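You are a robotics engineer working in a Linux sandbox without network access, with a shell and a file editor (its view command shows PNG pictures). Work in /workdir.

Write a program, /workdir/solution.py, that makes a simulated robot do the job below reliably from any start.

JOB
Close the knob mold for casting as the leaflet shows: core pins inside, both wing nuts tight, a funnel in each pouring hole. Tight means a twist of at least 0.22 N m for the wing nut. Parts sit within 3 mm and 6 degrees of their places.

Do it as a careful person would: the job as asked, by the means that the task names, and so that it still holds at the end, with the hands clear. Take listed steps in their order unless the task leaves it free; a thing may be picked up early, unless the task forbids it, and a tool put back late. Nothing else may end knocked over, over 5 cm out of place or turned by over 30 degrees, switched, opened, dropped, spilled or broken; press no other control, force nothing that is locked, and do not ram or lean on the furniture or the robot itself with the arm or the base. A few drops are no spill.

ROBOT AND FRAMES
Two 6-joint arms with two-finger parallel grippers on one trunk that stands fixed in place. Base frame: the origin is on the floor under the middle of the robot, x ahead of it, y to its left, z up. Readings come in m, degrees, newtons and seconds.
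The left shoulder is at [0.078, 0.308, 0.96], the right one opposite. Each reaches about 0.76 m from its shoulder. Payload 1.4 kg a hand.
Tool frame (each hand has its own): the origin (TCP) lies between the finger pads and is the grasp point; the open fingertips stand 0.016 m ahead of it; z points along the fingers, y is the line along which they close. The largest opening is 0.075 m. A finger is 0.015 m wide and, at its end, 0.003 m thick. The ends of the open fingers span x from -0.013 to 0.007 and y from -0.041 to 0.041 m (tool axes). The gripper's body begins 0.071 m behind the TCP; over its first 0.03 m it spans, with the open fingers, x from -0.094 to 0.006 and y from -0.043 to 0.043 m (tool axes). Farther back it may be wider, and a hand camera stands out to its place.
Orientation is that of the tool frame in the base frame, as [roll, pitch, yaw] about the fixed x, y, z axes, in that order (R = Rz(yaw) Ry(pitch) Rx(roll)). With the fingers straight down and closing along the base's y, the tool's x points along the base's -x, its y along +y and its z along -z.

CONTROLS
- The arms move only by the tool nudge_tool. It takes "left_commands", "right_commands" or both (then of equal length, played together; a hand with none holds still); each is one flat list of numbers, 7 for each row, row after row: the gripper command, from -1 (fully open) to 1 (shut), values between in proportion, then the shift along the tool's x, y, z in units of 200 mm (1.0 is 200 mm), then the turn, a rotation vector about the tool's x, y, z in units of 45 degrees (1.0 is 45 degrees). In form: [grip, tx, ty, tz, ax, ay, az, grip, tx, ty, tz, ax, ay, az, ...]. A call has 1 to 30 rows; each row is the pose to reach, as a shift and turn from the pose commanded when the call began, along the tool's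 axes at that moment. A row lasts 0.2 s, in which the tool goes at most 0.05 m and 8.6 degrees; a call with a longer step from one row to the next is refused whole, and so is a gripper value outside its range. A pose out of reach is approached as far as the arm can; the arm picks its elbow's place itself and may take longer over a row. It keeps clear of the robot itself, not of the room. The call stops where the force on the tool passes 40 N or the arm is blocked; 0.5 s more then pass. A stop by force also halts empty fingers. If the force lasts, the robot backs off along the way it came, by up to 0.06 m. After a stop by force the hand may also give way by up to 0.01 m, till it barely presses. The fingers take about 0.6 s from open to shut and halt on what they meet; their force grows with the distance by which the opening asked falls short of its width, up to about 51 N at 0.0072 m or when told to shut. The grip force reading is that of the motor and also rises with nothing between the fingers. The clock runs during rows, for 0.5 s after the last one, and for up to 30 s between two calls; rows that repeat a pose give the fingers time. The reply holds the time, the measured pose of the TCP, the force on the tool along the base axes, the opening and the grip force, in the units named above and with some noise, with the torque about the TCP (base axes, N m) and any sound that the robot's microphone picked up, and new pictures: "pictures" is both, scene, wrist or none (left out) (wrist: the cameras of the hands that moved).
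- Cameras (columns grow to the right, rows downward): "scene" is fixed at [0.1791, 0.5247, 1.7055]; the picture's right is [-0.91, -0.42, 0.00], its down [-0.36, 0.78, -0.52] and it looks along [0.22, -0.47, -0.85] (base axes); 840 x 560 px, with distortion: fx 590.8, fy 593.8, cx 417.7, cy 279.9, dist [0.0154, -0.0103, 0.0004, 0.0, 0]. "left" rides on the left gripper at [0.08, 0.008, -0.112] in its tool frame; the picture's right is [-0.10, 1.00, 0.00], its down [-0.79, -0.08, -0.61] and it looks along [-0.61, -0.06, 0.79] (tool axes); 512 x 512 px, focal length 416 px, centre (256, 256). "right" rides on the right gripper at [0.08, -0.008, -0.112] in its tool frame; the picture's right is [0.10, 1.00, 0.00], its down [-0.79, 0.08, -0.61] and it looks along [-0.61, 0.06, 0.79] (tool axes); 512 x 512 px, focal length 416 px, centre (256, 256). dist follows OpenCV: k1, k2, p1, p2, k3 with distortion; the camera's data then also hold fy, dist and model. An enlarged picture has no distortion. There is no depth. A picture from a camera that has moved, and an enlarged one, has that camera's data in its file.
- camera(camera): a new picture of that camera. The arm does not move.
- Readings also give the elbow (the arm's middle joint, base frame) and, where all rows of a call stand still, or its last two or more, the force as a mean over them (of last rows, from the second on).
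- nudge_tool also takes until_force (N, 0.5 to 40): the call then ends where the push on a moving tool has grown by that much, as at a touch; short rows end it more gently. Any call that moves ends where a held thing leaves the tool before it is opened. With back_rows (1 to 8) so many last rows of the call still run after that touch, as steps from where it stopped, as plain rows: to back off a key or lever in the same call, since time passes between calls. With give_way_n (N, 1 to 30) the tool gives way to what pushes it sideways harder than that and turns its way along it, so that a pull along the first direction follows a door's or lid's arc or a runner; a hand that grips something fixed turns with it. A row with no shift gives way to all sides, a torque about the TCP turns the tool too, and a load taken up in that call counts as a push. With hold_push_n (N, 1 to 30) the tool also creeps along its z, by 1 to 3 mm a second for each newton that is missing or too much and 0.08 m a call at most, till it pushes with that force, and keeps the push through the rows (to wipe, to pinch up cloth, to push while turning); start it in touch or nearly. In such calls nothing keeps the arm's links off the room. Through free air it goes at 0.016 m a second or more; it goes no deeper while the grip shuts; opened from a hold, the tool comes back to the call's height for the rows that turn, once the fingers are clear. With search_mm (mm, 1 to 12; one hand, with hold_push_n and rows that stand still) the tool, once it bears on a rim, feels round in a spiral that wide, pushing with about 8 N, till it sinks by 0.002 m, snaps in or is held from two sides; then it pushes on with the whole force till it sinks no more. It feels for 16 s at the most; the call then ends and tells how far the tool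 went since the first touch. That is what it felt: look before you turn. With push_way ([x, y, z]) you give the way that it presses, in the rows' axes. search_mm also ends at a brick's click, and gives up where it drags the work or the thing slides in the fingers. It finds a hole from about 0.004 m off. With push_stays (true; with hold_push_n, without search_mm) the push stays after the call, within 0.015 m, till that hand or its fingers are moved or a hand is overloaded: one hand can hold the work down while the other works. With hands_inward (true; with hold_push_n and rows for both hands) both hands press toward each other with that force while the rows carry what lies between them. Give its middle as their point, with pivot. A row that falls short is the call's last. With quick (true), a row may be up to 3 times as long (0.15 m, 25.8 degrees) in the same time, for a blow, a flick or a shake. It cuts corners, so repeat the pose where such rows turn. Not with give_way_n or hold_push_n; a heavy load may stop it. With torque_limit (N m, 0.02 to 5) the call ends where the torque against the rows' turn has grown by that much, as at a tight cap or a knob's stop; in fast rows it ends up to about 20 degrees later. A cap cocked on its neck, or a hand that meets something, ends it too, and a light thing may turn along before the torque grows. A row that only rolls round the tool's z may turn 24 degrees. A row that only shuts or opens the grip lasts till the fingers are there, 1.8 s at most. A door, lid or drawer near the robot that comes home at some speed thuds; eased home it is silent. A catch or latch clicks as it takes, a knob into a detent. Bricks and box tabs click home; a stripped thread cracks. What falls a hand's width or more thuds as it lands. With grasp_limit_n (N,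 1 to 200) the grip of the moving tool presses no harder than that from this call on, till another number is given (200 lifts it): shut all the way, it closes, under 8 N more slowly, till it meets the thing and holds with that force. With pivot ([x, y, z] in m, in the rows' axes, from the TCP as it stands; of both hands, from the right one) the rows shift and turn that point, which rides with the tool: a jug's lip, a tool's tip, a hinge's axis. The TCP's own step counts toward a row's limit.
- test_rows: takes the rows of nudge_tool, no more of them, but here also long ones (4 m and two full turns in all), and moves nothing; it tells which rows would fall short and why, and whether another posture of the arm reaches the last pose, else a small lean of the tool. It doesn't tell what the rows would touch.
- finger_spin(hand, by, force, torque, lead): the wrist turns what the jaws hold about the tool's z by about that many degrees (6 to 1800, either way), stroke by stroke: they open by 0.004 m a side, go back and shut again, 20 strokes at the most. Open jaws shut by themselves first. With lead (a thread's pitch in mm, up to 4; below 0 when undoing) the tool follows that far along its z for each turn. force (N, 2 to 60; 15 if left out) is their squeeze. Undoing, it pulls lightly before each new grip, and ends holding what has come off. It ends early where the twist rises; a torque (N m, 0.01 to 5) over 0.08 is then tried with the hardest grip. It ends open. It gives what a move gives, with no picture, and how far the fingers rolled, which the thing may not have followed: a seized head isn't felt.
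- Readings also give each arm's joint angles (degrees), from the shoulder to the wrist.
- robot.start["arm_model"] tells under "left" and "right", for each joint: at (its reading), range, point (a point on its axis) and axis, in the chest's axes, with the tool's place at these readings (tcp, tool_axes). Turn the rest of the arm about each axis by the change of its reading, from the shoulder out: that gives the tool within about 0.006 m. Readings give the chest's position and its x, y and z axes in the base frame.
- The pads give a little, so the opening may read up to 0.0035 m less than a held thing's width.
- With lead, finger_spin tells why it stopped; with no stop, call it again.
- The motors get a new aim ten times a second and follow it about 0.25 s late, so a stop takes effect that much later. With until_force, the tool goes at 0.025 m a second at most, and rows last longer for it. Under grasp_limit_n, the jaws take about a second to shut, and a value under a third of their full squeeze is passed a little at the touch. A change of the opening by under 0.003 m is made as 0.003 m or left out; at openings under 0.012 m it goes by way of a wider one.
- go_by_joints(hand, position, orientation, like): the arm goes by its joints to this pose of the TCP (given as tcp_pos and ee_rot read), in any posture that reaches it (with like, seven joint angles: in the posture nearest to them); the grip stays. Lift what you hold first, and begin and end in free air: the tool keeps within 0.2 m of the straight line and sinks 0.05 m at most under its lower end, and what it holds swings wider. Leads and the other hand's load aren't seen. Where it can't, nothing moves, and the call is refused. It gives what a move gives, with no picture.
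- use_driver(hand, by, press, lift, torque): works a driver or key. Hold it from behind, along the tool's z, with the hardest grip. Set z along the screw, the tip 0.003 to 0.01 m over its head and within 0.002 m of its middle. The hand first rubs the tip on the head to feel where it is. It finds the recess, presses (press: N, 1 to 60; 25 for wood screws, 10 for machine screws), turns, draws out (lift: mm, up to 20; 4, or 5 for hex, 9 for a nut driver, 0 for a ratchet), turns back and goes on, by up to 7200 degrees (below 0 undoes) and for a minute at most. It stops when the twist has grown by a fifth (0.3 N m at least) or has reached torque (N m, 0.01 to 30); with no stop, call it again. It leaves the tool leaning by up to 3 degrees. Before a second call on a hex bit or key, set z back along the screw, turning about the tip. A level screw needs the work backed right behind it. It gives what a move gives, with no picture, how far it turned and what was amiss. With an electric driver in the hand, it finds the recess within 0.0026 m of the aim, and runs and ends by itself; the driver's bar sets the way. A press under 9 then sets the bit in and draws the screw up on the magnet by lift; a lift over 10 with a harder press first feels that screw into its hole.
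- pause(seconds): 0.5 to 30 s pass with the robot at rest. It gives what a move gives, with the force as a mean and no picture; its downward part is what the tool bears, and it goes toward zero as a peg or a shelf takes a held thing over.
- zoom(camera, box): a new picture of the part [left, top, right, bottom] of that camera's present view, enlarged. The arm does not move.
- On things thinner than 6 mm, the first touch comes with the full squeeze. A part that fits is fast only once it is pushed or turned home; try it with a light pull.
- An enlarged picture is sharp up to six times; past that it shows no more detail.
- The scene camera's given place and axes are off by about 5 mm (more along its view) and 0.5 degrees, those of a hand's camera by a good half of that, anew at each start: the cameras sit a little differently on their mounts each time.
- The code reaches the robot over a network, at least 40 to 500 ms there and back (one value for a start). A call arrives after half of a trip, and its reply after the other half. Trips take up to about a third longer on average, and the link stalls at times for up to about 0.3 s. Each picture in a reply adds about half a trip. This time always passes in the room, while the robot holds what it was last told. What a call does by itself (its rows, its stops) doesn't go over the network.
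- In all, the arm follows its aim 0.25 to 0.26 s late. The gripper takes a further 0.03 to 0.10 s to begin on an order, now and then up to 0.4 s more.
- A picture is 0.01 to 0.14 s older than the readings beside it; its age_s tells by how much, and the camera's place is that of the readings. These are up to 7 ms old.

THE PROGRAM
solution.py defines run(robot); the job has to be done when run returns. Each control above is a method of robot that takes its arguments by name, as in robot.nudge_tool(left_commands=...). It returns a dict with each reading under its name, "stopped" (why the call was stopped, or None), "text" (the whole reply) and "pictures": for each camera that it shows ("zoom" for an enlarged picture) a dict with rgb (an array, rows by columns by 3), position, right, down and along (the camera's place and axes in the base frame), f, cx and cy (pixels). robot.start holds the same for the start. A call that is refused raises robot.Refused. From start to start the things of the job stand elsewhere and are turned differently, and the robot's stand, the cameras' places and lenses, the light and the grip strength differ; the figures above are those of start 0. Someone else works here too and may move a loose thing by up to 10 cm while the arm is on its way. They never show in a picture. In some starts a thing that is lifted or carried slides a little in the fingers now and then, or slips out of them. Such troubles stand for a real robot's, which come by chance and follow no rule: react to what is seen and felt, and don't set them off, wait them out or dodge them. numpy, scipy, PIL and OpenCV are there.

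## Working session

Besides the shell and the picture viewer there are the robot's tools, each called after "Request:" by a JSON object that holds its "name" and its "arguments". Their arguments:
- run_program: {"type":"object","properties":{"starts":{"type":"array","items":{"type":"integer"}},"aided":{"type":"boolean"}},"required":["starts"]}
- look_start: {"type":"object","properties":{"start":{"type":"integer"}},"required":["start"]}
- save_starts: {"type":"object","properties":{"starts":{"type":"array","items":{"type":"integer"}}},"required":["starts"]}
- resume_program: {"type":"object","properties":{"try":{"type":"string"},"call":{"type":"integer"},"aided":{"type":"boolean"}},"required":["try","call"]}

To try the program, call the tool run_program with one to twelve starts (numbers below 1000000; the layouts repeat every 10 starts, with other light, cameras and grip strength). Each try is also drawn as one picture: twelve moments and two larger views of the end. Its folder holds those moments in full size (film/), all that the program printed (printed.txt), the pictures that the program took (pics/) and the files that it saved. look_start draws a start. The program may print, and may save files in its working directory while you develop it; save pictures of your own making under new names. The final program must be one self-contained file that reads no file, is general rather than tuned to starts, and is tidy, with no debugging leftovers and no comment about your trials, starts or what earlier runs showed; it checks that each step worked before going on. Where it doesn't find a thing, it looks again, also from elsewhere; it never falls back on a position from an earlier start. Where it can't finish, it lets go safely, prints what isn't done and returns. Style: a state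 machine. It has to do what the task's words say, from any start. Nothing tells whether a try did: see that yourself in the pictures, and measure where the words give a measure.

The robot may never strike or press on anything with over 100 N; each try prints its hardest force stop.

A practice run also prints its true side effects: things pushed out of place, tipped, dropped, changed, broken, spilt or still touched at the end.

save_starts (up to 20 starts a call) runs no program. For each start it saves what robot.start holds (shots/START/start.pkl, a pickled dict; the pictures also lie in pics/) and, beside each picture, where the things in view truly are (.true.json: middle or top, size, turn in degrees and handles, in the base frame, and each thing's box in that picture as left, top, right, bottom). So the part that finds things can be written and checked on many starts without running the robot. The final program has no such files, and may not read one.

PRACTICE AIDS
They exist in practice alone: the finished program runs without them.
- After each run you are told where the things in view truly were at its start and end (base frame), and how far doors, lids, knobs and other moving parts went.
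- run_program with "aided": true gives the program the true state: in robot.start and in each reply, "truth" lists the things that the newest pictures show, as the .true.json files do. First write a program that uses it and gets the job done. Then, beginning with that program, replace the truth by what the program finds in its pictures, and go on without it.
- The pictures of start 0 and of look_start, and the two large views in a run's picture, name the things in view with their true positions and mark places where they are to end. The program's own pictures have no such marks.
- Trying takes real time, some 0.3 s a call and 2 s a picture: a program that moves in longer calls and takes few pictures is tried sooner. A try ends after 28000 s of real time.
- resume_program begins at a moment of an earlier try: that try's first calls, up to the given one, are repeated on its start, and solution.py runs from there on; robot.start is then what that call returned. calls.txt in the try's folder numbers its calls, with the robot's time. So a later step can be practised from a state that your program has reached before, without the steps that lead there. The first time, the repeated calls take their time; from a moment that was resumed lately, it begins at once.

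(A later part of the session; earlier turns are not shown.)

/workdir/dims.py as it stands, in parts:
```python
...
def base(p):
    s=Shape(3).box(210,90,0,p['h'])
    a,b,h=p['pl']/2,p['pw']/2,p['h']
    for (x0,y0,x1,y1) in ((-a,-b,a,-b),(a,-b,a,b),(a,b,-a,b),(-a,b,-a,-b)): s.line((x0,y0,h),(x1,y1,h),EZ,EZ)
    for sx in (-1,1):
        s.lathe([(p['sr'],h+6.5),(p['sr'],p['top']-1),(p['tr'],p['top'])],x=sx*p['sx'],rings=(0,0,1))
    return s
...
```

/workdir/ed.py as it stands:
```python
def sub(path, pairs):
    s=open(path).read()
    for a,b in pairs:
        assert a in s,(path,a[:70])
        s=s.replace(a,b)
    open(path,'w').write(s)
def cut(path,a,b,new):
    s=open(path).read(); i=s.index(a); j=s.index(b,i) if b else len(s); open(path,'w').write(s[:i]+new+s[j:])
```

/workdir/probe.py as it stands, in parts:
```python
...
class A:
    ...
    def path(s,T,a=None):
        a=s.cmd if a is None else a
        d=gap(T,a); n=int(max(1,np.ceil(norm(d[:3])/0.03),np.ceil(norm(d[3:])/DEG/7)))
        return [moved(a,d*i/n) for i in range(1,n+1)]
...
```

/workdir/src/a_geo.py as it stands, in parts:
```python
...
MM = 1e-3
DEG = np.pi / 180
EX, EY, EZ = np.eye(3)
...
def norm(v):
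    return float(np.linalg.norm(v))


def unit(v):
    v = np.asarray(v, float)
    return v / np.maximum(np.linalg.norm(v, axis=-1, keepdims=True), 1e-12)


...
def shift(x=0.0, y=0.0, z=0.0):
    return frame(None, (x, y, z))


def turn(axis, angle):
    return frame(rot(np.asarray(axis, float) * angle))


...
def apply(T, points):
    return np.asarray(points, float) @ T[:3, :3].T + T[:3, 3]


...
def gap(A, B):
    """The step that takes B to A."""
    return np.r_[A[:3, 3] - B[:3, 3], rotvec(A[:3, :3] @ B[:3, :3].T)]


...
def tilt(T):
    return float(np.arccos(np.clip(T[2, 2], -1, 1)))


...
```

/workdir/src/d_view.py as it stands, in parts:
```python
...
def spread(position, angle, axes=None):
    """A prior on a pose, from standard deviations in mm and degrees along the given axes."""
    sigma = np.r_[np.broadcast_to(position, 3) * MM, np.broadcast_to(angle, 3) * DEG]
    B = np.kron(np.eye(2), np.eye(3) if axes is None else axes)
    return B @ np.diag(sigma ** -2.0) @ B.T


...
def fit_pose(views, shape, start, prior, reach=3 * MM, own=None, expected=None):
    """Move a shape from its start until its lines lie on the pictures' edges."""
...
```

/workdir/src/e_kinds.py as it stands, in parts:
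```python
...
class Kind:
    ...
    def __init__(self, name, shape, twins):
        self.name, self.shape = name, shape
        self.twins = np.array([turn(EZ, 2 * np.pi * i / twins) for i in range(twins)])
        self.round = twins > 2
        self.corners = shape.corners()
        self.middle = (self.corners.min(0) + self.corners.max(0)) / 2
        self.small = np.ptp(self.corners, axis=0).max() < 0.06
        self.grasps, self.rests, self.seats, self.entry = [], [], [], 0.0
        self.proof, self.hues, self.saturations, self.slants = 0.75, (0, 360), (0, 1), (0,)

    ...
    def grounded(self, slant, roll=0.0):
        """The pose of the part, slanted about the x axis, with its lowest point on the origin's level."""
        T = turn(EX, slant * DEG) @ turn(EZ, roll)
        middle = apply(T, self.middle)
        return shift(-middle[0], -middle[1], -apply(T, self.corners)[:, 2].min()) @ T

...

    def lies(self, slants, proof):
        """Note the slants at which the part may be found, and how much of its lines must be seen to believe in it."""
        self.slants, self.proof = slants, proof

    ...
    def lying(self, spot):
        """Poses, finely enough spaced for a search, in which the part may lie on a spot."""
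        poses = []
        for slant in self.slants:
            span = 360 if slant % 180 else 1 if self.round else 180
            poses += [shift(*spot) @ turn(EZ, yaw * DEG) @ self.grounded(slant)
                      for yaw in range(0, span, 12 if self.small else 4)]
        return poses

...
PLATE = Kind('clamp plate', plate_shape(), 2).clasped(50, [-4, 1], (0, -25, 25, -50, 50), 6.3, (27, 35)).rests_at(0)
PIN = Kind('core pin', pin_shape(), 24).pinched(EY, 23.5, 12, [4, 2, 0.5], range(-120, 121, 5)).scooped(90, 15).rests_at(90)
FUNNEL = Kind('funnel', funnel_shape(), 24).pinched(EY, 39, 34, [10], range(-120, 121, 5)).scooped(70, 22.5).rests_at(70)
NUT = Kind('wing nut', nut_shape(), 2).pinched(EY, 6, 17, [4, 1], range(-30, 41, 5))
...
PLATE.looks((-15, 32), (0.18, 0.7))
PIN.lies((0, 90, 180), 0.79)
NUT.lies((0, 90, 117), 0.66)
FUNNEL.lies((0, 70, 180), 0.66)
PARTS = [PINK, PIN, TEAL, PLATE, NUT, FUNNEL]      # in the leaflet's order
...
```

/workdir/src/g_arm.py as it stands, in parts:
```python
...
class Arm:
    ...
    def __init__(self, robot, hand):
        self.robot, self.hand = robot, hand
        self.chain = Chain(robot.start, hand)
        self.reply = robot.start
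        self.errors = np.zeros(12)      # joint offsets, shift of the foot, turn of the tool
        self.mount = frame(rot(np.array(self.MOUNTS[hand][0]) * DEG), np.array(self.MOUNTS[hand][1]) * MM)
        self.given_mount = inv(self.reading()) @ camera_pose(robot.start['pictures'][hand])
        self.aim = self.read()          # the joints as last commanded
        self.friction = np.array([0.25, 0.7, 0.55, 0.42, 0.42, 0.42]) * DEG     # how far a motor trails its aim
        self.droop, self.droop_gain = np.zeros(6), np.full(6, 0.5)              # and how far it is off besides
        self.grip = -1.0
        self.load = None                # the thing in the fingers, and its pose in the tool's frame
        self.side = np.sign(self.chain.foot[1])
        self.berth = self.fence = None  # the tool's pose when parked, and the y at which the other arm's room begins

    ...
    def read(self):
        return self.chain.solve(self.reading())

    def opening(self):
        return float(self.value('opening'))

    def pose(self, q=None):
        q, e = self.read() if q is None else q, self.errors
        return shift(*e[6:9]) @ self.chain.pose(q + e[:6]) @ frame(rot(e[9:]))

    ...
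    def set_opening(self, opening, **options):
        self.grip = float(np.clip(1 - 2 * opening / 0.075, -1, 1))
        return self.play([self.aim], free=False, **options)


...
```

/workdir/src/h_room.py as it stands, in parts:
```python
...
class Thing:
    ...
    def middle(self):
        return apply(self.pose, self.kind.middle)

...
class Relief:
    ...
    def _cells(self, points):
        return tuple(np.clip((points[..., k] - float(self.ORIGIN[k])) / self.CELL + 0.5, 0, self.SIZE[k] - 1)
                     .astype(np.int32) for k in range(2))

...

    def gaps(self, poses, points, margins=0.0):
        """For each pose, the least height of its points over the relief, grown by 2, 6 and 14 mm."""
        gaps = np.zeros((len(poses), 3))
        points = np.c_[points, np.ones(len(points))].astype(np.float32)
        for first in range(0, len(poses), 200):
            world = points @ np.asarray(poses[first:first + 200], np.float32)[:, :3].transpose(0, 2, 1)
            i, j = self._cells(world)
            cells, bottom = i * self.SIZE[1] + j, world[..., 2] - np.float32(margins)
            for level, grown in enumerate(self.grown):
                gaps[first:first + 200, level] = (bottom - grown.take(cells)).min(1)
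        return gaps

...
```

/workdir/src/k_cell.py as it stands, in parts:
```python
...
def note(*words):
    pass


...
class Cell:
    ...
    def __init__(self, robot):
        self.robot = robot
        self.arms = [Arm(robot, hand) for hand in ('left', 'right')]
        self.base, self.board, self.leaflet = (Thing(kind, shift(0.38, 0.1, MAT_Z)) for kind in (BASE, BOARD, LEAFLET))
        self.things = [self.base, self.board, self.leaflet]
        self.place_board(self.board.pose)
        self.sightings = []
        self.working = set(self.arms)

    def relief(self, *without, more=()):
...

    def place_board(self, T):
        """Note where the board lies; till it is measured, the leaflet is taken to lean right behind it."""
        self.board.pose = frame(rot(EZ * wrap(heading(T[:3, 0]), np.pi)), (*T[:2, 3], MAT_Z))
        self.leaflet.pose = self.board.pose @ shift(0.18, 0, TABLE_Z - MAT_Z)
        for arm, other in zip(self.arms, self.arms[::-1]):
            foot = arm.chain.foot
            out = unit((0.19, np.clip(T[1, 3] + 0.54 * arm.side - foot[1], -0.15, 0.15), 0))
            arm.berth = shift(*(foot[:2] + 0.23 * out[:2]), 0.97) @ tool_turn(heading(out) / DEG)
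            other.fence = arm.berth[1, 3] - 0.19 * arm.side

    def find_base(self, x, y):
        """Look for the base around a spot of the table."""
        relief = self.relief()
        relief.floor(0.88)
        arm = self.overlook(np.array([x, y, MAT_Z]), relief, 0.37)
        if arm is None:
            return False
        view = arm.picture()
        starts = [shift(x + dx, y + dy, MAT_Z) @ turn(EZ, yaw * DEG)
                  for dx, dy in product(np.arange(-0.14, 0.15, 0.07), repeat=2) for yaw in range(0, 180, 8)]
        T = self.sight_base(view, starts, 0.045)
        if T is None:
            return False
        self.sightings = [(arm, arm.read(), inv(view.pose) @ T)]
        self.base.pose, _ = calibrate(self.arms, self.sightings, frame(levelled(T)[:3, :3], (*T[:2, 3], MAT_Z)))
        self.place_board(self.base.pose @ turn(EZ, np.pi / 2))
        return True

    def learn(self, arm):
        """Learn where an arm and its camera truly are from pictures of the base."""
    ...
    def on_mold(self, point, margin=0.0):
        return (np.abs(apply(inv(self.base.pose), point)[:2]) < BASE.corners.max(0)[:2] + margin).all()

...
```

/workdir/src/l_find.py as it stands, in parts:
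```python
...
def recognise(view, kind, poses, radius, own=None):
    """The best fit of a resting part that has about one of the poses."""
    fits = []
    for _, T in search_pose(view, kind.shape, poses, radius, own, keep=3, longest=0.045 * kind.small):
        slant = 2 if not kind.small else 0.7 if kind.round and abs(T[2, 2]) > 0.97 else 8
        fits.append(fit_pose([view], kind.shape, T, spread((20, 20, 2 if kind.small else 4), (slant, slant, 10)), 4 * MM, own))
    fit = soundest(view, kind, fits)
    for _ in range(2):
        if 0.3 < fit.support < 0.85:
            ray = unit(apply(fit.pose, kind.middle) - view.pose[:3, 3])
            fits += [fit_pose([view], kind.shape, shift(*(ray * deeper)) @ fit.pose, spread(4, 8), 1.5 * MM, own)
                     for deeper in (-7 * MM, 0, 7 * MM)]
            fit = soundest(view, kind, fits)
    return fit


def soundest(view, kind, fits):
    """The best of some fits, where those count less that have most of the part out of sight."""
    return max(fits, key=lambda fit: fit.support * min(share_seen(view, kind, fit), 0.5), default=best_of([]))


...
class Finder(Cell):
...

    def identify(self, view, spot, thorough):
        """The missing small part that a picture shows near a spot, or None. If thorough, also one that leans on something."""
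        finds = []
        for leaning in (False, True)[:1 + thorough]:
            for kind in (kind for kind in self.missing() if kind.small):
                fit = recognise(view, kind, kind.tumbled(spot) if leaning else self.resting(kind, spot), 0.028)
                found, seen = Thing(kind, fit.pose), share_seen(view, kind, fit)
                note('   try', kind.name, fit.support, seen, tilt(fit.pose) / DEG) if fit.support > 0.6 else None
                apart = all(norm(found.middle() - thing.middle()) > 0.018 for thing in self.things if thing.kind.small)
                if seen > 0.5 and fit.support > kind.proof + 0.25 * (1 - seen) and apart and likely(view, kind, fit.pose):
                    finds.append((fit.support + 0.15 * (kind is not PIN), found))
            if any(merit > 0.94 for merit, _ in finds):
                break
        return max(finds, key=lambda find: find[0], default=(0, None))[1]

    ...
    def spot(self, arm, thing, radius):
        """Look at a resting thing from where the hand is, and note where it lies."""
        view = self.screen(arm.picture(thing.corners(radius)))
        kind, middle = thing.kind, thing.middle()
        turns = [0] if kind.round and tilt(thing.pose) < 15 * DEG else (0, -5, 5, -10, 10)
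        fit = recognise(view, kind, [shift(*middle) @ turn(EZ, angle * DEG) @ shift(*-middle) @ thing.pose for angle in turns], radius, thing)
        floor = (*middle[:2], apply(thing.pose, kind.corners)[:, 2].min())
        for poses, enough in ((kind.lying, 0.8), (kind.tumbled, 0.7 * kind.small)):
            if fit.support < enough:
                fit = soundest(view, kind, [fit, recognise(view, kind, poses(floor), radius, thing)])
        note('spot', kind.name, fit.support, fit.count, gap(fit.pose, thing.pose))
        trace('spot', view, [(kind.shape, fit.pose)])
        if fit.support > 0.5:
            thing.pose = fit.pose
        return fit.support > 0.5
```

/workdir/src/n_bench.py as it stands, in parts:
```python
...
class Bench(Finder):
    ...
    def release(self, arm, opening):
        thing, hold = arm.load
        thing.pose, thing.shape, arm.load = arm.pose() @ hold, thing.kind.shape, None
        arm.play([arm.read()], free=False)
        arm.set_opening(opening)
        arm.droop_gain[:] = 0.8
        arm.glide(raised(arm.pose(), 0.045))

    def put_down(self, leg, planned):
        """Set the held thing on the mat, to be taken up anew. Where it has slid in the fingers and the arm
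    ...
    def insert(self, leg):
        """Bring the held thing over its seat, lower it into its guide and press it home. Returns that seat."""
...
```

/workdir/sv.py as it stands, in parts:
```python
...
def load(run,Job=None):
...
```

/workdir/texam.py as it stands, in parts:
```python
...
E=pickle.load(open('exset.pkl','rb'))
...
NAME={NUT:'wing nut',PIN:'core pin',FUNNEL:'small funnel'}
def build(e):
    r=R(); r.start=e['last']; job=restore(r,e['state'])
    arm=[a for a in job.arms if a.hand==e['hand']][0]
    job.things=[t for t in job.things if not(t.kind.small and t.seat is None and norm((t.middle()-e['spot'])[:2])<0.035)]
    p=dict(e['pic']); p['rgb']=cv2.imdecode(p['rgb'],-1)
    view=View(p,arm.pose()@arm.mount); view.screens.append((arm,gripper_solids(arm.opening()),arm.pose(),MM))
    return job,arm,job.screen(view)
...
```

```bash
cd /workdir && for s in 82 83; do grep -E "twists|tighten | nut 0| nut 1|stroke [0-9]" runs/047_start$s/log.txt | cut -c1-260 | sed -E 's/ +/ /g' | tail -42; echo; done
```

```text
[616 1341s] stroke 4 [0.01, 0.01, 0.04] None
[619 1343s] nut 0.703 [-81.9, 1.4, 78.8] 78.5 114
[623 1358s] stroke 1 [-0.05, 0.05, 0.1] None
[626 1361s] nut 0.801 [-82.4, 1.9, 78.0] 78.8 -21.5
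[630 1378s] stroke 1 [-0.04, -0.02, 0.09] None
[633 1387s] stroke 2 [-0.07, 0.01, 0.08] None
[636 1388s] nut 0.784 [-80.5, 1.4, 76.7] 74 135
[641 1400s] nut 0.671 [-82.8, 1.5, 76.3] 75.2 137
[644 1405s] nut 0.776 [81.3, -0.1, 77.9] 79.3 -3.03
[647 1410s] nut 0.664 [-82.6, 1.7, 76.6] 75.2 -42.3
[650 1414s] nut 0.684 [-82.6, 1.8, 76.7] 75.3 138
[698 1474s] twists -0.03/0/23/3 0.13/0/22/4 0.10/0/23/4 0.13/0/23/5 0.14/0/23/6 0.14/0/24/8 C 0.11/0/22/7 0.23/0/19/9 C 0.14/0/19/4 0.20/0/19/5 0.18/1/19/6 0.14/1/18/6 0.14/0/20/7 0.07/0/17/8 0.14/0/20/8 C 0.12/2/19/8 0.19/6/16/8 C 0.06/0/17/6 0.09/1/19/8 -0.0
[701 1475s] nut 0.775 [-82.2, 2.2, 76.6] 76.3 -42.1
[701 1475s] tighten left False 218 -0.0925
[704 1482s] nut 0.706 [82.4, 2.1, 77.8] 74.8 -3.55
[740 1519s] twists -0.01/0/16/6 0.11/0/14/6 0.16/1/16/6 0.11/1/15/6 0.13/1/16/6 0.18/1/16/7 0.16/1/17/7 0.12/0/13/5 0.12/0/14/4 0.12/0/14/2 0.15/0/14/1 0.16/0/17/2 0.14/0/17/4 0.14/0/16/5 0.20/0/29/10 C 0.14/0/17/3 0.19/1/14/4 0.16/1/16/5 0.23/1/17/6 0.19/1/14
[745 1523s] nut 0.739 [82.7, 1.5, 77.1] 76.5 154
[745 1523s] tighten left False 214 22.9
[748 1529s] nut 0.717 [-80.5, 2.1, 76.3] 73.6 133
[808 1604s] twists 0.06/0/19/9 C 0.13/1/19/9 C 0.12/0/18/8 0.14/0/19/9 C 0.10/0/20/9 C 0.21/0/18/8 C 0.29/1/21/8 0.28/1/18/10 C 0.21/0/17/9 C 0.19/0/17/8 C 0.15/0/17/8 C 0.15/0/19/8 C 0.14/0/19/10 C 0.17/0/19/10 C 0.17/0/20/10 C 0.15/0/20/9 C 0.13/4/21/9 C 0.1
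[811 1606s] nut 0.782 [-81.4, 0.3, 76.7] 74.7 -24
[811 1606s] tighten left False 218 -23.2
[814 1612s] nut 0.804 [82.0, -0.0, 76.3] 76.8 154
[850 1648s] twists 0.03/0/15/5 0.11/0/16/6 0.06/0/16/4 0.12/0/17/5 0.10/0/16/5 0.20/1/17/6 0.13/0/16/7 0.10/0/16/5 0.17/0/25/3 0.07/0/15/2 0.09/0/16/0 0.13/0/17/1 0.08/0/17/3 0.11/0/12/5 0.13/0/12/5 0.18/1/15/5 0.12/2/16/6 0.19/1/17/6 0.25/1/16/6 0.15/3/15/6 0
[853 1650s] nut 0.853 [82.4, 0.1, 76.9] 75.5 -27.9
[853 1650s] tighten left False 218 1.49
[856 1656s] nut 0.755 [-81.9, 0.7, 76.5] 75.3 159
[870 1676s] twists 0.01/0/19/7 0.11/0/20/7 0.21/0/19/7 0.23/1/18/7 0.30/5/16/7 0.35/8/19/7 0.09/6/3/9 C 0.06/4/1/9 C 0.51/23/18/9 [-6.4 -5.4 -0.6 -2. 2.5 3.9]
[874 1679s] nut 0.761 [-82.1, 0.2, 75.7] 75.1 145
[874 1679s] tighten left True 45 13.1
[877 1685s] nut 0.8 [80.5, 0.8, 76.7] 77.4 152
[915 1725s] twists -0.01/0/15/3 0.23/1/20/3 0.12/1/17/4 0.20/0/17/2 0.17/0/17/3 0.19/1/17/3 0.10/2/17/5 0.12/0/17/4 0.11/0/18/4 0.14/0/16/2 0.10/0/17/2 0.08/0/13/2 0.11/0/17/4 0.13/0/30/6 0.15/0/17/7 0.11/0/16/6 0.14/0/15/8 0.29/2/25/8 C 0.13/0/17/4 0.23/1/29/
[918 1727s] nut 0.812 [82.7, 1.2, 77.2] 76.2 -15.5
[918 1727s] tighten left False 212 -12.8
[921 1733s] nut 0.685 [-81.9, 0.1, 76.4] 75.6 150
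[935 1754s] twists 0.07/0/18/6 0.08/0/17/6 0.17/0/20/7 0.17/0/15/7 0.34/6/19/7 0.40/8/16/7 0.47/10/17/8 0.15/13/4/11 C 0.39/17/19/10 0.54/18/18/10 [-6.9 -5.5 -1.7 -2.1 3.1 4.5]
[939 1757s] nut 0.652 [-81.9, 0.7, 75.0] 73.7 -29.7
[939 1757s] tighten left True 43.1 0.147
[942 1764s] nut 0.707 [82.3, 0.8, 76.1] 75.1 -13.7
[956 1782s] twists 0.01/0/15/4 0.14/0/16/4 0.13/0/16/4 0.28/5/17/5 0.32/9/16/6 0.37/10/15/6 0.24/6/12/7 0.25/7/16/7 0.27/8/16/8 0.49/17/16/8 0.66/19/28/8 [-1. 8. -10.8 1. 2.3 5.4]
[960 1785s] nut 0.796 [81.9, 0.4, 76.8] 77 -15.2
[960 1785s] tighten left True 46.9 1.41

[415 896s] stroke 2 [-0.04, 0.01, 0.08] None
[418 898s] nut 0.811 [82.3, 0.7, 77.8] 77.2 7.88
[421 905s] nut 0.801 [81.9, -0.3, 77.5] 78.9 8.36
[459 950s] twists 0.07/0/15/4 0.13/0/16/4 0.09/1/17/4 0.12/1/18/4 0.13/1/17/6 0.16/1/17/7 0.14/0/17/9 C 0.10/0/17/6 0.06/1/16/7 0.12/0/16/9 C 0.12/1/16/3 0.07/1/13/4 0.12/1/17/6 0.08/1/13/7 0.14/1/14/9 C 0.08/1/14/5 0.09/2/17/5 0.12/1/25/7 0.13/2/14/9 C 0.09/2
[462 951s] nut 0.81 [80.7, 0.0, 77.8] 79.6 169
[462 951s] tighten left False 218 19.8
[465 958s] nut 0.813 [-84.3, -1.1, 77.5] 81.3 -9.97
[502 1001s] twists -0.08/0/16/3 0.07/0/16/3 0.04/0/17/2 0.14/0/16/3 0.19/0/16/3 0.12/0/12/2 0.09/0/13/1 0.14/0/16/1 0.14/0/16/2 0.14/0/15/3 0.12/0/15/6 0.14/0/16/7 0.10/0/12/7 0.13/0/13/7 0.15/0/14/7 0.15/0/15/8 0.19/0/14/8 C 0.13/1/16/3 0.19/2/16/5 0.05/2/19/
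[505 1003s] nut 0.793 [-83.4, 0.3, 77.5] 79.9 143
[505 1003s] tighten left False 218 27.4
[508 1010s] nut 0.838 [80.4, -1.1, 78.8] 82.7 169
[546 1055s] twists 0.05/0/14/3 0.14/3/16/2 0.11/3/18/3 0.07/2/17/4 0.12/2/16/5 0.11/1/18/7 0.19/1/16/8 C 0.10/0/16/5 0.14/1/16/6 0.08/1/12/8 0.06/2/16/9 C 0.11/1/16/3 0.18/2/28/4 0.19/2/17/6 0.17/1/24/7 0.12/1/16/8 C 0.11/2/16/6 0.07/1/15/7 0.15/2/15/9 C 0.10/
[549 1056s] nut 0.777 [80.9, 0.5, 78.0] 79.7 -11.9
[549 1056s] tighten left False 218 0.399
[552 1064s] nut 0.756 [-84.3, -1.1, 77.0] 80.8 -32.6
[592 1107s] twists 0.01/0/18/3 0.11/0/15/4 0.09/0/17/3 0.07/0/16/3 0.18/1/16/3 0.18/0/14/2 0.17/0/15/1 0.08/0/16/1 0.12/0/15/1 0.09/0/15/3 0.09/0/15/5 0.17/0/16/6 0.14/0/14/6 0.13/0/17/6 0.16/0/14/6 0.18/0/17/7 0.16/2/15/8 0.27/4/15/7 0.24/6/19/7 0.16/7/18/7 0
[595 1109s] nut 0.809 [-83.3, 0.3, 77.1] 79.3 144
[595 1109s] tighten left False 214 3.68
[598 1116s] nut 0.775 [81.2, 1.1, 77.4] 76.9 169
[636 1160s] twists -0.02/0/16/3 0.04/0/16/4 0.13/0/17/3 0.04/0/16/4 0.16/0/16/5 0.21/1/16/7 0.11/1/16/8 C 0.09/0/17/5 0.08/1/16/6 0.09/1/16/8 0.06/1/12/9 C 0.16/1/16/6 0.12/2/12/8 0.10/1/13/9 C 0.04/1/16/5 0.09/2/14/7 0.14/1/16/8 C 0.11/1/16/5 0.09/2/16/6 0.19
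[639 1161s] nut 0.768 [80.4, 0.8, 77.3] 80.2 -11
[639 1161s] tighten left False 218 0.0798
[642 1168s] nut 0.733 [-84.0, -1.3, 76.8] 80.9 -33.3
[679 1208s] twists 0.02/0/16/3 0.15/0/17/3 0.09/0/17/3 0.05/0/16/3 0.14/0/18/4 0.02/0/14/3 0.15/0/16/2 0.08/0/16/1 0.10/0/18/2 0.15/0/16/3 0.18/0/16/3 0.17/0/24/5 0.15/0/16/6 0.17/0/15/7 0.18/0/16/7 0.13/1/18/8 0.13/1/17/8 0.24/4/17/7 0.28/6/15/7 0.28/6/16/7 0
[682 1210s] nut 0.731 [-83.1, 0.2, 77.0] 78.7 -31.4
[682 1210s] tighten left False 214 -1.86
[685 1217s] nut 0.765 [80.5, 1.2, 76.7] 76.5 170
[726 1264s] twists -0.03/0/14/2 0.05/0/17/3 0.17/1/18/3 0.13/1/17/4 0.13/1/16/5 0.18/1/17/7 0.22/1/16/8 0.12/0/11/7 0.12/1/16/8 C 0.08/1/16/7 0.07/1/18/8 C 0.10/1/16/6 0.18/1/16/7 0.13/2/14/8 0.10/2/13/10 C 0.17/1/16/4 0.08/2/15/5 0.19/1/16/7 0.14/2/16/9 C 0.2
[730 1267s] nut 0.775 [80.8, 1.0, 75.7] 78 3.21
[730 1267s] tighten left True 212 -13.6
[733 1274s] nut 0.713 [-83.8, -1.4, 76.6] 80.5 151
[774 1320s] twists 0.00/0/14/2 0.04/0/16/3 0.13/0/16/4 0.09/0/17/3 0.12/1/17/4 0.14/1/17/5 0.17/0/18/6 0.12/0/15/5 0.10/0/15/4 0.14/0/17/4 0.07/0/15/2 0.14/0/17/3 0.15/0/28/4 0.17/0/16/3 0.21/1/14/4 0.15/2/16/4 0.16/4/17/4 0.18/6/16/4 0.16/5/13/4 0.22/6/19/5 0
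[777 1322s] nut 0.716 [-83.5, -1.9, 77.2] 76.6 -16.9
[777 1322s] tighten left False 214 -12
[780 1329s] nut 0.734 [80.4, -1.1, 76.7] 80.6 3.4
[790 1345s] twists 0.01/0/17/3 0.10/0/18/4 0.09/0/18/3 0.24/4/17/4 0.26/6/14/4 0.26/8/18/5 0.56/12/27/6 [0.2 5.4 -9.7 1.5 2. 4.8]
[793 1347s] nut 0.798 [79.8, 0.1, 77.0] 73.6 7.37
[793 1347s] tighten left True 35.6 -3.98
[796 1354s] nut 0.781 [-83.9, -0.8, 76.3] 79.3 -17
[811 1375s] twists 0.03/0/16/3 0.08/0/18/3 0.06/0/17/3 0.28/7/18/2 0.40/9/27/4 0.35/10/16/3 0.31/8/16/6 0.35/10/17/5 0.43/15/29/7 0.45/14/17/6 0.46/15/17/6 0.65/16/16/6 [1.7 5.2 -6.3 1.3 0.6 5.3]
[815 1378s] nut 0.754 [-84.4, 0.2, 75.5] 72.1 -17.9
[815 1378s] tighten left True 43.1 0.889
```

```bash
cd /workdir && cat texam.py; ls -t *.py | head -12; sed -n '/^def board_shape/,/^def leaflet/p' src/c_parts.py; cat ed.py; grep -n "def contour" -A28 src/b_shape.py | head -50
```

```text
import os; os.environ['OMP_NUM_THREADS']='1'
import pickle,sys,time,numpy as np,cv2
import solution as S
from solution import *
from multiprocessing import Pool
cv2.setNumThreads(1)
E=pickle.load(open('exset.pkl','rb'))
class R: pass
NAME={NUT:'wing nut',PIN:'core pin',FUNNEL:'small funnel'}
def build(e):
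    r=R(); r.start=e['last']; job=restore(r,e['state'])
    arm=[a for a in job.arms if a.hand==e['hand']][0]
    job.things=[t for t in job.things if not(t.kind.small and t.seat is None and norm((t.middle()-e['spot'])[:2])<0.035)]
    p=dict(e['pic']); p['rgb']=cv2.imdecode(p['rgb'],-1)
    view=View(p,arm.pose()@arm.mount); view.screens.append((arm,gripper_solids(arm.opening()),arm.pose(),MM))
    return job,arm,job.screen(view)
def one(i):
    e=E[i]; job,arm,view=build(e); out=[]
    for kind in KINDS:
        t=time.time(); fit=job.identify(view,kind,e['spot']) if hasattr(job,'identify') else recognise(view,kind,job.resting(kind,e['spot']),0.03 if kind is FUNNEL else 0.018)
        mid=apply(fit.pose,kind.middle)
        near=[x for x in e['truth'] if x['name']==NAME[kind] and norm(np.array(x['centre'])[:2]-e['spot'][:2])<0.022]
        hit=any(x['name']==NAME[kind] and norm(np.array(x['centre'])[:2]-mid[:2])<0.026 for x in e['truth'])
        other=[x['name'][-3:] for x in e['truth'] if norm(np.array(x['centre'])[:2]-mid[:2])<0.025]
        out.append(dict(i=i,kind=kind.name,near=bool(near),hit=hit,support=fit.support,seen=share_seen(view,kind,fit),count=fit.count,pose=fit.pose,other=other,time=time.time()-t,likely=fit.count>0 and colour_share(view,kind,fit.pose,PINK)<0.6))
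    return out
def report(O):
    for kind in KINDS:
        o=[x for x in O if x['kind']==kind.name and x['seen']>0.5 and x['likely']]
        f=lambda x:'%d:%.2f'%(x['i'],x['support'])
        print(kind.name,'time %.2f'%np.mean([x['time'] for x in O if x['kind']==kind.name]))
        pos=sorted([x for x in o if x['hit']],key=lambda x:x['support'])
        print('  true ',len(pos),' '.join(map(f,pos[:16])),'median %.2f'%np.median([x['support'] for x in pos]))
        print('  missed',' '.join(f(x) for x in o if x['near'] and not x['hit']))
        print('  false',' '.join(f(x)+''.join(x['other'])+'/'+E[x['i']]['run'][-2:] for x in sorted([x for x in o if not x['hit']],key=lambda x:-x['support'])[:14]))
KINDS=[k for k in (FUNNEL,NUT,PIN) if len(sys.argv)<2 or k.name[0] in sys.argv[1]]
if __name__=='__main__':
    idx=pickle.load(open('exkeep.pkl','rb'))
    with Pool(2) as p: O=sum(p.map(one,idx,2),[])
    pickle.dump(O,open('texam.pkl','wb')); print(len(idx)); report(O)
trb.py
t.py
solution.py
mlib.py
tr.py
texam.py
mkset.py
an4.py
tplan.py
dev.py
lay2.py
an3.py
def board_shape():
    """The work board with its two racks and the plate's rests; the origin is the middle of its mat."""
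    shape = Shape(5).solid([(x, y, z) for x in (-160, 160) for y in (-330, 330) for z in (-11, 0)])
    mat = [(-159, -329), (159, -329), (159, 329), (-159, 329)]
    for a, b in zip(mat, mat[1:] + mat[:1]):
        shape.line((*a, 0), (*b, 0), EZ, EZ)
    shape.spacing = 3
    shape.box(110, 35, 0, 18.5, -65, -270).ring(-30, -270, 18.5, 5.8).ring(-100, -270, 18.5, 5.8)
    shape.box(100, 28, 0, 10.5, -80, 160).ring(-50, 160, 10.5, 4.8).ring(-110, 160, 10.5, 4.8)
    return shape.box(70, 10, 0, 10, 100, -135, foot=0).box(70, 10, 0, 10, 100, -245, foot=0)


def leaflet_shape():
def sub(path, pairs):
    s=open(path).read()
    for a,b in pairs:
        assert a in s,(path,a[:70])
        s=s.replace(a,b)
    open(path,'w').write(s)
def cut(path,a,b,new):
    s=open(path).read(); i=s.index(a); j=s.index(b,i) if b else len(s); open(path,'w').write(s[:i]+new+s[j:])
128:    def contour(self, eye):
129-        """Points, tangents and weights of all the lines seen from a place in the shape's frame."""
130-        e = self.edges
131-        to_eye = unit(eye - e[:, :3])
132-        first, second = (e[:, 6:9] * to_eye).sum(1), (e[:, 9:12] * to_eye).sum(1)
133-        seen = np.maximum(first, second) > 0.08
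134-        points, tangents, weights = [e[seen, :3]], [e[seen, 3:6]], [e[seen, 12]]
135-        for F, (x, y, r0, z0, r1, z1), count, weight in self.cones:
136-            local = apply(inv(F), eye) - (x, y, 0)
137-            reach = r0 + (r1 - r0) * (local[2] - z0) / (z1 - z0)
138-            if abs(reach) >= norm(local[:2]):
139-                continue
140-            along = (np.arange(count)[:, None] + 0.5) / count
141-            for sign in (1, -1):
142-                angle = heading(local) + sign * np.arccos(reach / norm(local[:2]))
143-                out = np.array([np.cos(angle), np.sin(angle), 0])
144-                a, b = apply(F, [(x, y, z0) + r0 * out, (x, y, z1) + r1 * out])
145-                points.append(a + along * (b - a))
146-                tangents.append(np.tile(unit(b - a), (count, 1)))
147-                weights.append(np.full(count, weight))
148-        points, tangents, weights = np.vstack(points), np.vstack(tangents), np.concatenate(weights)
149-        seen = ~self.hides(eye, points + 0.3 * MM * unit(eye - points), -0.15 * MM)
150-        return points[seen], tangents[seen], weights[seen]
```

```bash
cd /workdir && cat t.py; cp -r src src_047
```

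```text
import pickle,glob,re,numpy as np
np.set_printoptions(precision=1,suppress=True,linewidth=200)
for s in (88,80,83):
    fs=sorted(glob.glob('runs/047_start%d/state_c*.pkl'%s),key=lambda f:int(re.search(r'_c(\d+)',f).group(1)))
    print(s)
    for f in fs[::2][:14]:
        st=pickle.load(open(f,'rb'))
        print('  ',st['calls'],*[np.degrees(a['droop']) for a in st['arms']])
```

```bash
cd /workdir && cat mlib.py devkit.py mk.sh; grep -n "droop" src/*.py | cut -c1-150
```

```text
def save(cell,tag):
    st={'arms':[{k:v for k,v in a.__dict__.items() if k in('errors','mount','aim','friction','droop','droop_gain','grip')} for a in cell.arms],
        'load':[(cell.things.index(a.load[0]),a.load[1]) if a.load else None for a in cell.arms],'working':[a in cell.working for a in cell.arms],
        'things':[(t.kind.name,t.pose,t.seat) for t in cell.things],'calls':_T['calls'],'start':{k:v for k,v in cell.robot.start.items()} if not _T.get('saved') else None,
        'job':{k:v for k,v in cell.__dict__.items() if k in('lost_at','tight','doubted','audited','setbacks','rounds')},'run_in':[cell.things.index(t) for t in cell.run_in if t in cell.things],
        'grasped':[(cell.arms.index(a),T) for a,T in cell.grasped]}
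    if st['start']: pickle.dump(st['start'],open('state_start.pkl','wb')); _T['saved']=True
    st['start']=None; pickle.dump(st,open(f'state_{tag}.pkl','wb'))
def restore(robot,path):
    import os
    st=pickle.load(open(path,'rb')); now=robot.start; robot.start=st['start'] or pickle.load(open(os.path.dirname(path)+'/state_start.pkl','rb')); cell=Job(robot); cell.things=[]
    K={k.name:k for k in (PINK,TEAL,PLATE,PIN,FUNNEL,NUT,BASE,BOARD,LEAFLET)}
    for n,p,s in st['things']: t=Thing(K[n],p); t.seat=s; cell.things.append(t)
    cell.base=[t for t in cell.things if t.kind is BASE][0]; cell.board=[t for t in cell.things if t.kind is BOARD][0]
    cell.leaflet=[t for t in cell.things if t.kind is LEAFLET][0]; keep=cell.leaflet.pose; cell.place_board(cell.board.pose); cell.leaflet.pose=keep
    for a,d,l in zip(cell.arms,st['arms'],st['load']): a.__dict__.update(d); a.reply=now; a.load=(cell.things[l[0]],l[1]) if l else None
    cell.working={a for a,w in zip(cell.arms,st['working']) if w}; _T['calls']=st['calls']
    cell.__dict__.update(st.get('job',{})); cell.run_in={cell.things[i] for i in st.get('run_in',[])}; cell.grasped=[(cell.arms[i],T) for i,T in st.get('grasped',[])]
    return cell


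# ---- development only
import pickle
from PIL import Image
np.set_printoptions(precision=2, suppress=True, linewidth=200)
_T = {'n': 0, 'robot': None, 'calls': 0, 'clock': 0}
def _f(w):
    if isinstance(w, np.ndarray) and w.shape == (6,) and np.abs(w).max() < 3.2 and np.abs(w[:3]).max() < 0.12: return str(np.r_[w[:3] / MM, w[3:] / DEG].round(1))
    if isinstance(w, (float, np.floating)): return '%.3g' % w
    return str(w)
def note(*words):
    with open('log.txt', 'a') as f: f.write('[%d %.0fs] ' % (_T['calls'], _T['clock']) + ' '.join(' '.join(_f(w) for w in words).split()).replace('[ ', '[') + '\n')
def trace(tag, view, items):
    img = view.rgb.copy()
    for k, (shape, T) in enumerate(items):
        keep = view.screens; view.screens = [s for s in keep if not isinstance(s[0], Thing)]
        W = apply(T, view.visible(shape, T)[0]); view.screens = keep
        for u, v in view.project(W): cv2.circle(img, (int(u * 16), int(v * 16)), 13, [(255, 0, 0), (0, 255, 0), (255, 255, 0), (0, 0, 255), (255, 0, 255), (0, 255, 255)][k % 6], -1, cv2.LINE_AA, 4)
    _T['n'] += 1
    Image.fromarray(img).save('t%04d_%03d_%s.jpg' % (_T['calls'], _T['n'], tag), quality=88)
class Spy:
    def __init__(s, robot): s.r = robot; s.start = robot.start; s.Refused = robot.Refused; s.truth = robot.start.get('truth'); _T['robot'] = s; record('start', {}, robot.start)
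    def __getattr__(s, name):
        def call(**k):
            r = getattr(s.r, name)(**k); _T['calls'] += 1; _T['clock'] = r.get('clock', _T['clock']); s.last = r
            if r.get('truth'): s.truth = r['truth']
            record(name, k, r)
            extra = [l for l in r['text'].split('\n') if not any(l.startswith(p) for p in ('clock', 'left_', 'right_', 'chest', 'head pan', 'left joints', 'right joints', 'stops so far'))] if name not in ('camera', 'zoom') else []
            if r.get('stopped') or extra: note('   <%s>' % name, {a: b for a, b in k.items() if 'commands' not in a}, ' / '.join(extra)[:300])
            return r
        return call
KN = {'pink mold half': PINK, 'teal mold half': TEAL, 'clamp plate': PLATE, 'core pin': PIN, 'small funnel': FUNNEL, 'wing nut': NUT, 'clamp base': BASE}
def thing_of(e):
    k = KN[e['name']]; T = turn(EZ, e['yaw'] * DEG) @ turn(EX, e['tilt'] * DEG); T[:3, 3] = np.array(e['centre']) - T[:3, :3] @ k.middle; return Thing(k, T)
def from_truth(cell, L):
    b = [e for e in L if 'base' in e['name']][0]['centre']
    cell.board = Thing(BOARD, shift(b[0] + 0.01, b[1], MAT_Z))
    cell.things = [thing_of(e) for e in L if e['name'] in KN] + [cell.board, Thing(LEAFLET, shift(b[0] + 0.22, b[1], TABLE_Z))]
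    cell.base = [t for t in cell.things if t.kind is BASE][0]; cell.base.pose[2, 3] = MAT_Z
def truth_of(name):
    return [(np.array(e['centre']) / MM).round(1).tolist() + [e.get('yaw'), e.get('tilt')] for e in _T['robot'].truth if name in e['name']]
def saved_layout():
    import os, re
    return pickle.load(open('/workdir/layouts.pkl', 'rb'))[int(re.search(r'start(\d+)', os.getcwd()).group(1)) % 10]
def record(name, k, r):
    if _T.get('replay'): return
    r = dict(r); r['pictures'] = {c: {**p, 'rgb': cv2.imencode('.png', np.ascontiguousarray(p['rgb']), [cv2.IMWRITE_PNG_COMPRESSION, 1])[1]} for c, p in (r.get('pictures') or {}).items()}
    with open('tape.pkl', 'ab') as f: pickle.dump((name, k, r), f)
#!/bin/bash
cd /workdir && cat src/[a-y]_*.py devkit.py mlib.py "$@" > solution.py && python3 -c "import solution"
src/g_arm.py:26:        self.droop, self.droop_gain = np.zeros(6), np.full(6, 0.5)              # and how far it is off besides
src/g_arm.py:91:        return np.clip(motor, aim - self.droop - self.friction, aim - self.droop + self.friction)
src/g_arm.py:124:            self.droop += self.droop_gain * miss
src/g_arm.py:125:            self.friction = np.clip(self.friction + 0.12 * side * miss * (self.droop_gain < 0.3), 0.1 * DEG, 1.5 * DEG)
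src/g_arm.py:126:            self.droop_gain = np.where(side != 0, np.maximum(0.55 * self.droop_gain, 0.2), self.droop_gain)
src/g_arm.py:131:        self.droop_gain = np.full(6, 0.9)
src/g_arm.py:137:            aim = np.where(np.abs(q - motor) > 0.04 * DEG, q + self.droop + np.sign(q - motor) * self.friction, aim)
src/g_arm.py:155:        return self.play(rise + [p + self.droop + sides * self.friction for p in path], **options)
src/n_bench.py:50:        arm.droop_gain[:] = 0.8
src/n_bench.py:224:        arm.droop_gain[:] = 0.8
src/n_bench.py:240:        arm.droop_gain[:] = 0.8
```

```bash
cd /workdir && cat > /tmp/e1.py <<'EOF'
import sys; sys.path.insert(0,'/workdir')
from ed import *
sub('src/g_arm.py',[
("""        self.aim = self.read()          # the joints as last commanded
        self.friction = np.array([0.25, 0.7, 0.55, 0.42, 0.42, 0.42]) * DEG     # how far a motor trails its aim
        self.droop, self.droop_gain = np.zeros(6), np.full(6, 0.5)              # and how far it is off besides
""","""        self.aim = self.read()          # the joints as last commanded
        self.aim_gain = np.full(6, 0.5)     # how readily that is corrected by where the motors come to stand
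        self.friction = np.array([0.25, 0.7, 0.55, 0.42, 0.42, 0.42]) * DEG     # how far a motor trails its aim
"""),
("np.clip(motor, aim - self.droop - self.friction, aim - self.droop + self.friction)","np.clip(motor, aim - self.friction, aim + self.friction)"),
("self.droop += self.droop_gain * miss","self.aim = self.aim - self.aim_gain * miss"),
("q + self.droop + np.sign","q + np.sign"),
("p + self.droop + sides","p + sides"),
("droop_gain","aim_gain"),
])
sub('src/n_bench.py',[("droop_gain","aim_gain"),
("""        arm.set_opening(opening)
        arm.aim_gain[:] = 0.8
""","""        arm.set_opening(opening)
        if arm.opening() < opening - 3 * MM:        # the fingertips are in a hollow, and would lift the part round it
            arm.set_opening(arm.opening() - 2 * MM)
        arm.aim_gain[:] = 0.8
"""),
])
sub('mlib.py',[("'droop','droop_gain'","'aim_gain'"),
("a.__dict__.update(d); a.reply=now;","a.__dict__.update(d); a.aim=a.aim-d.get('droop',0); a.reply=now;")])
sub('src/k_cell.py',[
("        self.place_board(self.board.pose)\n        self.sightings = []\n        self.working = set(self.arms)\n",
 "        self.place_board(self.board.pose, known=False)\n        self.sightings = []\n        self.working = set(self.arms)       # the arms that are not parked\n"),
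('''    def place_board(self, T):
        """Note where the board lies; till it is measured, the leaflet is taken to lean right behind it."""''',
'''    def place_board(self, T, known=True):
        """Note where the board lies; till it is measured, the leaflet is taken to lean right behind it.
        The arms park beside the board, or straight ahead as long as its place is a guess."""'''),
("-0.15, 0.15), 0))","-0.15, 0.15) * known, 0))"),
("""        self.place_board(self.base.pose @ turn(EZ, np.pi / 2))
        return True
""","""        self.place_board(self.base.pose @ turn(EZ, np.pi / 2))
        self.working = set(self.arms)
        return True
"""),
])
sub('src/e_kinds.py',[
("[4, 2, 0.5], range(-120","[2, 0.5], range(-120"),
("self.proof, self.hues, self.saturations, self.slants = 0.75, (0, 360), (0, 1), (0,)","self.proof, self.hues, self.saturations, self.postures = 0.75, (0, 360), (0, 1), [(0, 0)]"),
('''    def lies(self, slants, proof):
        """Note the slants at which the part may be found, and how much of its lines must be seen to believe in it."""
        self.slants, self.proof = slants, proof''','''    def lies(self, postures, proof):
        """Note the slants and rolls at which the part may be found, and how much of its lines must be seen to believe in it."""
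        self.postures, self.proof = postures, proof'''),
("for slant in self.slants:\n            span","for slant, roll in self.postures:\n            span"),
("@ self.grounded(slant)\n                      for yaw","@ self.grounded(slant, roll * DEG)\n                      for yaw"),
("PIN.lies((0, 90, 180), 0.79)","PIN.lies([(0, 0), (90, 0), (180, 0)], 0.79)"),
("NUT.lies((0, 90, 117), 0.66)","NUT.lies([(0, 0), (90, -18), (90, 18), (117, 0)], 0.66)"),
("FUNNEL.lies((0, 70, 180), 0.66)","FUNNEL.lies([(0, 0), (70, 0), (180, 0)], 0.66)"),
])
sub('src/h_room.py',[
('''    def gaps(self, poses, points, margins=0.0):''','''    def fall(self, points, way, most):
        """How far points can move along a downward way, or have to go back, to rest on the relief; None if over most."""
        steps = np.arange(-most, most, 0.5 * MM)
        places = points + steps[:, None, None] * way
        sunk = (places[..., 2] < cv2.erode(self.height, np.ones((3, 3), np.uint8))[self._cells(places)]).any(1)
        return steps[sunk.argmax()] if sunk.any() and not sunk[0] else None

    def gaps(self, poses, points, margins=0.0):'''),
])
sub('src/l_find.py',[
("""            fits += [fit_pose([view], kind.shape, shift(*(ray * deeper)) @ fit.pose, spread(4, 8), 1.5 * MM, own)
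                     for deeper in (-7 * MM, 0, 7 * MM)]
            fit = soundest(view, kind, fits)
    return fit
""","""            other = soundest(view, kind, [fit_pose([view], kind.shape, shift(*(ray * deeper)) @ fit.pose, spread(4, 8), 1.5 * MM, own)
                                          for deeper in (-7 * MM, 0, 7 * MM)])
            if other.support < fit.support + 0.08:
                break
            fit = soundest(view, kind, [fit, other])
    return fit


def settled(view, kind, fit, relief, own=None):
    \"\"\"One picture tells the distance of a small lying part poorly: move it along the line of sight till it rests.\"\"\"
    rested = fit
    for _ in range(2):
        ray = unit(apply(rested.pose, kind.middle) - view.pose[:3, 3])
        depth = relief.fall(apply(rested.pose, kind.corners), ray, 24 * MM)
        if depth is None or not kind.small or abs(rested.pose[2, 2]) > 0.9:
            break
        prior = spread((5, 5, 0.1 if kind is NUT else 2), 8)
        rested = fit_pose([view], kind.shape, shift(*(ray * depth)) @ rested.pose, prior, 1.5 * MM, own)
    return rested if rested.support > fit.support - 0.15 else fit
"""),
("""                    finds.append((fit.support + 0.15 * (kind is not PIN), found))
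""","""                    found.pose = self.settle(view, found, fit)
                    finds.append((fit.support + 0.15 * (kind is not PIN), found))
"""),
("""        if fit.support > 0.5:
            thing.pose = fit.pose
        return fit.support > 0.5
""","""        if fit.support > 0.5:
            thing.pose = self.settle(view, thing, fit)
        return fit.support > 0.5
"""),
])
cut('src/l_find.py','def settled(','def soundest','')
sub('src/l_find.py',[
('''    def identify(self, view, spot, thorough):''','''    def settle(self, view, thing, fit):
        """A fit's pose. One picture tells the distance of a small lying part poorly, so that is moved along the line
        of sight till it rests on something."""
        kind, rested = thing.kind, fit
        if not kind.small or abs(fit.pose[2, 2]) > 0.9 or self.on_mold(apply(fit.pose, kind.middle)):
            return fit.pose
        relief, prior = self.relief(thing), spread((5, 5, 0.1 if kind is NUT else 2), 8)
        for _ in range(2):
            ray = unit(apply(rested.pose, kind.middle) - view.pose[:3, 3])
            depth = relief.fall(apply(rested.pose, kind.corners), ray, 24 * MM)
            if depth is not None:
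                rested = fit_pose([view], kind.shape, shift(*(ray * depth)) @ rested.pose, prior, 1.5 * MM, thing)
        note('   settle', fit.support, rested.support, gap(rested.pose, fit.pose))
        return rested.pose if rested.support > fit.support - 0.15 else fit.pose

    def identify(self, view, spot, thorough):'''),
])
EOF
python3 /tmp/e1.py && ./mk.sh main.py && cat > texam2.py <<'EOF'
import os; os.environ['OMP_NUM_THREADS']='1'
import sys; sys.argv=sys.argv[:1]
from texam import *
S.note=lambda *a:None
def one(i):
    e=E[i]; job,arm,view=build(e)
    near=[x for x in e['truth'] if x['name'] in NAME.values() and norm(np.array(x['centre'])[:2]-e['spot'][:2])<0.022]
    if not near: return None
    keep=job.settle
    raw={}
    def spy(view,thing,fit):
        p=keep(view,thing,fit); raw[thing.kind]=(fit,p); return p
    job.settle=spy
    f=job.identify(view,e['spot'],False)
    if f is None: return (i,e['run'][-2:],near[0]['name'],near[0]['tilt'],None)
    t=min(near,key=lambda x:norm(np.array(x['centre'])-f.middle()))
    fit,p=raw[f.kind]
    return (i,e['run'][-2:],t['name'],t['tilt'],f.kind.name,round(fit.support,2),round(tilt(p)/DEG),((apply(fit.pose,f.kind.middle)-t['centre'])/MM).round(1).tolist(),((f.middle()-t['centre'])/MM).round(1).tolist())
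if __name__=='__main__':
    idx=pickle.load(open('exkeep.pkl','rb'))
    with Pool(2) as p: O=[o for o in p.map(one,idx,2) if o]
    for o in O:
        if o[4] is None or 20<o[3]<160: print(*o)
    print(len(O))
EOF
time python3 texam2.py 2>&1 | tail -60
```

```text
280 65 wing nut 109 None
282 65 wing nut 109 wing nut 0.82 109 [-8.7, 1.8, -6.5] [-8.7, 2.5, -0.1]
288 65 wing nut 162 None
290 65 wing nut 162 None
297 65 wing nut 162 None
300 65 wing nut 162 None
331 65 wing nut 162 None
391 65 wing nut 162 None
629 65 wing nut 162 None
633 65 wing nut 162 None
658 66 wing nut 81 wing nut 0.7 86 [6.3, 0.5, -0.6] [9.2, -0.3, 4.5]
659 66 wing nut 90 None
666 66 wing nut 81 wing nut 0.87 81 [4.1, 1.9, -13.4] [5.5, 0.8, 0.8]
667 66 wing nut 81 None
671 66 wing nut 81 None
674 66 wing nut 81 wing nut 0.82 80 [7.4, -2.1, -6.4] [6.5, 0.4, 0.0]
675 66 wing nut 81 wing nut 0.84 81 [8.1, -4.8, -12.8] [8.1, -4.8, -12.8]
676 66 wing nut 81 wing nut 0.82 76 [8.2, -5.0, -13.4] [6.2, 0.8, 0.6]
677 67 wing nut 90 wing nut 0.77 89 [-8.3, 5.8, -0.4] [-8.0, 5.6, 0.4]
679 67 wing nut 90 None
690 68 wing nut 90 wing nut 0.8 91 [-4.4, 2.2, -11.7] [-1.9, -0.8, 0.4]
692 68 wing nut 90 wing nut 0.89 90 [-0.1, 0.9, -15.8] [-0.1, 0.9, -15.8]
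702 69 wing nut 90 wing nut 0.76 91 [-11.3, 8.0, 0.4] [-11.3, 8.0, 0.4]
706 69 wing nut 90 wing nut 0.71 90 [-11.4, 9.7, -3.4] [-11.5, 8.4, 0.3]
711 69 wing nut 117 wing nut 0.89 118 [-11.5, 6.0, -4.4] [-11.5, 6.0, -4.4]
712 70 wing nut 90 wing nut 0.82 91 [-14.6, 12.0, -1.7] [-13.7, 12.1, 0.7]
715 70 core pin 0 None
736 71 wing nut 90 wing nut 0.76 89 [5.0, 3.9, -12.2] [5.0, 3.9, -12.2]
737 71 wing nut 90 wing nut 0.81 90 [5.0, 4.0, -11.8] [5.0, 4.0, -11.8]
749 71 wing nut 90 wing nut 0.86 89 [7.0, 7.2, -6.4] [7.0, 7.2, -6.4]
750 71 wing nut 90 wing nut 0.85 90 [6.6, 5.8, -3.5] [6.6, 5.8, -3.5]
758 71 wing nut 90 None
761 72 wing nut 90 wing nut 0.8 89 [-2.4, -9.6, -0.8] [-1.6, -10.2, 0.9]
762 72 wing nut 90 wing nut 0.87 89 [-3.2, -8.9, 0.0] [-2.8, -9.0, 0.9]
776 72 wing nut 90 wing nut 0.83 92 [-7.7, -6.9, -13.5] [-7.7, -6.9, -13.5]
786 73 small funnel 70 funnel 0.82 69 [-8.6, -10.0, 0.4] [-8.6, -10.0, 0.3]
791 73 wing nut 90 wing nut 0.86 90 [0.7, -9.9, -10.8] [0.7, -9.9, -10.8]
793 74 wing nut 90 wing nut 0.83 91 [-8.3, 1.4, -12.0] [-2.9, 2.0, 0.6]
794 74 wing nut 90 wing nut 0.72 94 [-2.2, 2.7, -1.4] [-2.3, 3.2, 0.5]
824 75 wing nut 90 wing nut 0.82 91 [-4.9, 7.0, -1.3] [-6.4, 7.8, 0.5]
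825 75 wing nut 109 None
826 75 wing nut 109 None
828 75 wing nut 109 wing nut 0.82 108 [-8.8, 2.8, -6.1] [-8.6, 3.3, 1.0]
832 75 wing nut 109 None
835 75 wing nut 90 wing nut 0.8 92 [-3.6, 7.7, -3.3] [-4.4, 9.6, 0.5]
836 76 wing nut 81 None
837 76 wing nut 90 None
850 76 wing nut 81 None
851 76 wing nut 81 wing nut 0.71 86 [4.5, -1.3, -8.5] [4.5, -0.5, -0.4]
852 76 wing nut 81 wing nut 0.8 84 [4.9, -1.1, -4.0] [4.9, -0.6, 0.3]
873 76 wing nut 81 None
880 76 wing nut 81 None
882 76 wing nut 81 None
886 77 wing nut 90 wing nut 0.81 94 [-16.9, 13.2, -13.2] [-10.0, 6.8, 3.3]
888 77 wing nut 90 wing nut 0.76 90 [1.4, 1.7, -3.5] [0.2, 3.9, 0.5]
895 78 wing nut 90 wing nut 0.86 88 [7.1, -2.3, -8.0] [7.1, -2.3, -8.0]
897 78 wing nut 90 wing nut 0.79 98 [3.1, 0.3, -1.4] [3.3, 0.3, 0.3]
911 79 wing nut 90 wing nut 0.73 91 [-11.2, 6.9, 0.8] [-11.4, 6.8, 0.4]
914 79 wing nut 90 wing nut 0.66 93 [-9.9, 10.0, -5.0] [-10.6, 8.0, 0.6]
92
real	1m24.392s
user	2m34.107s
sys	0m4.941s
```

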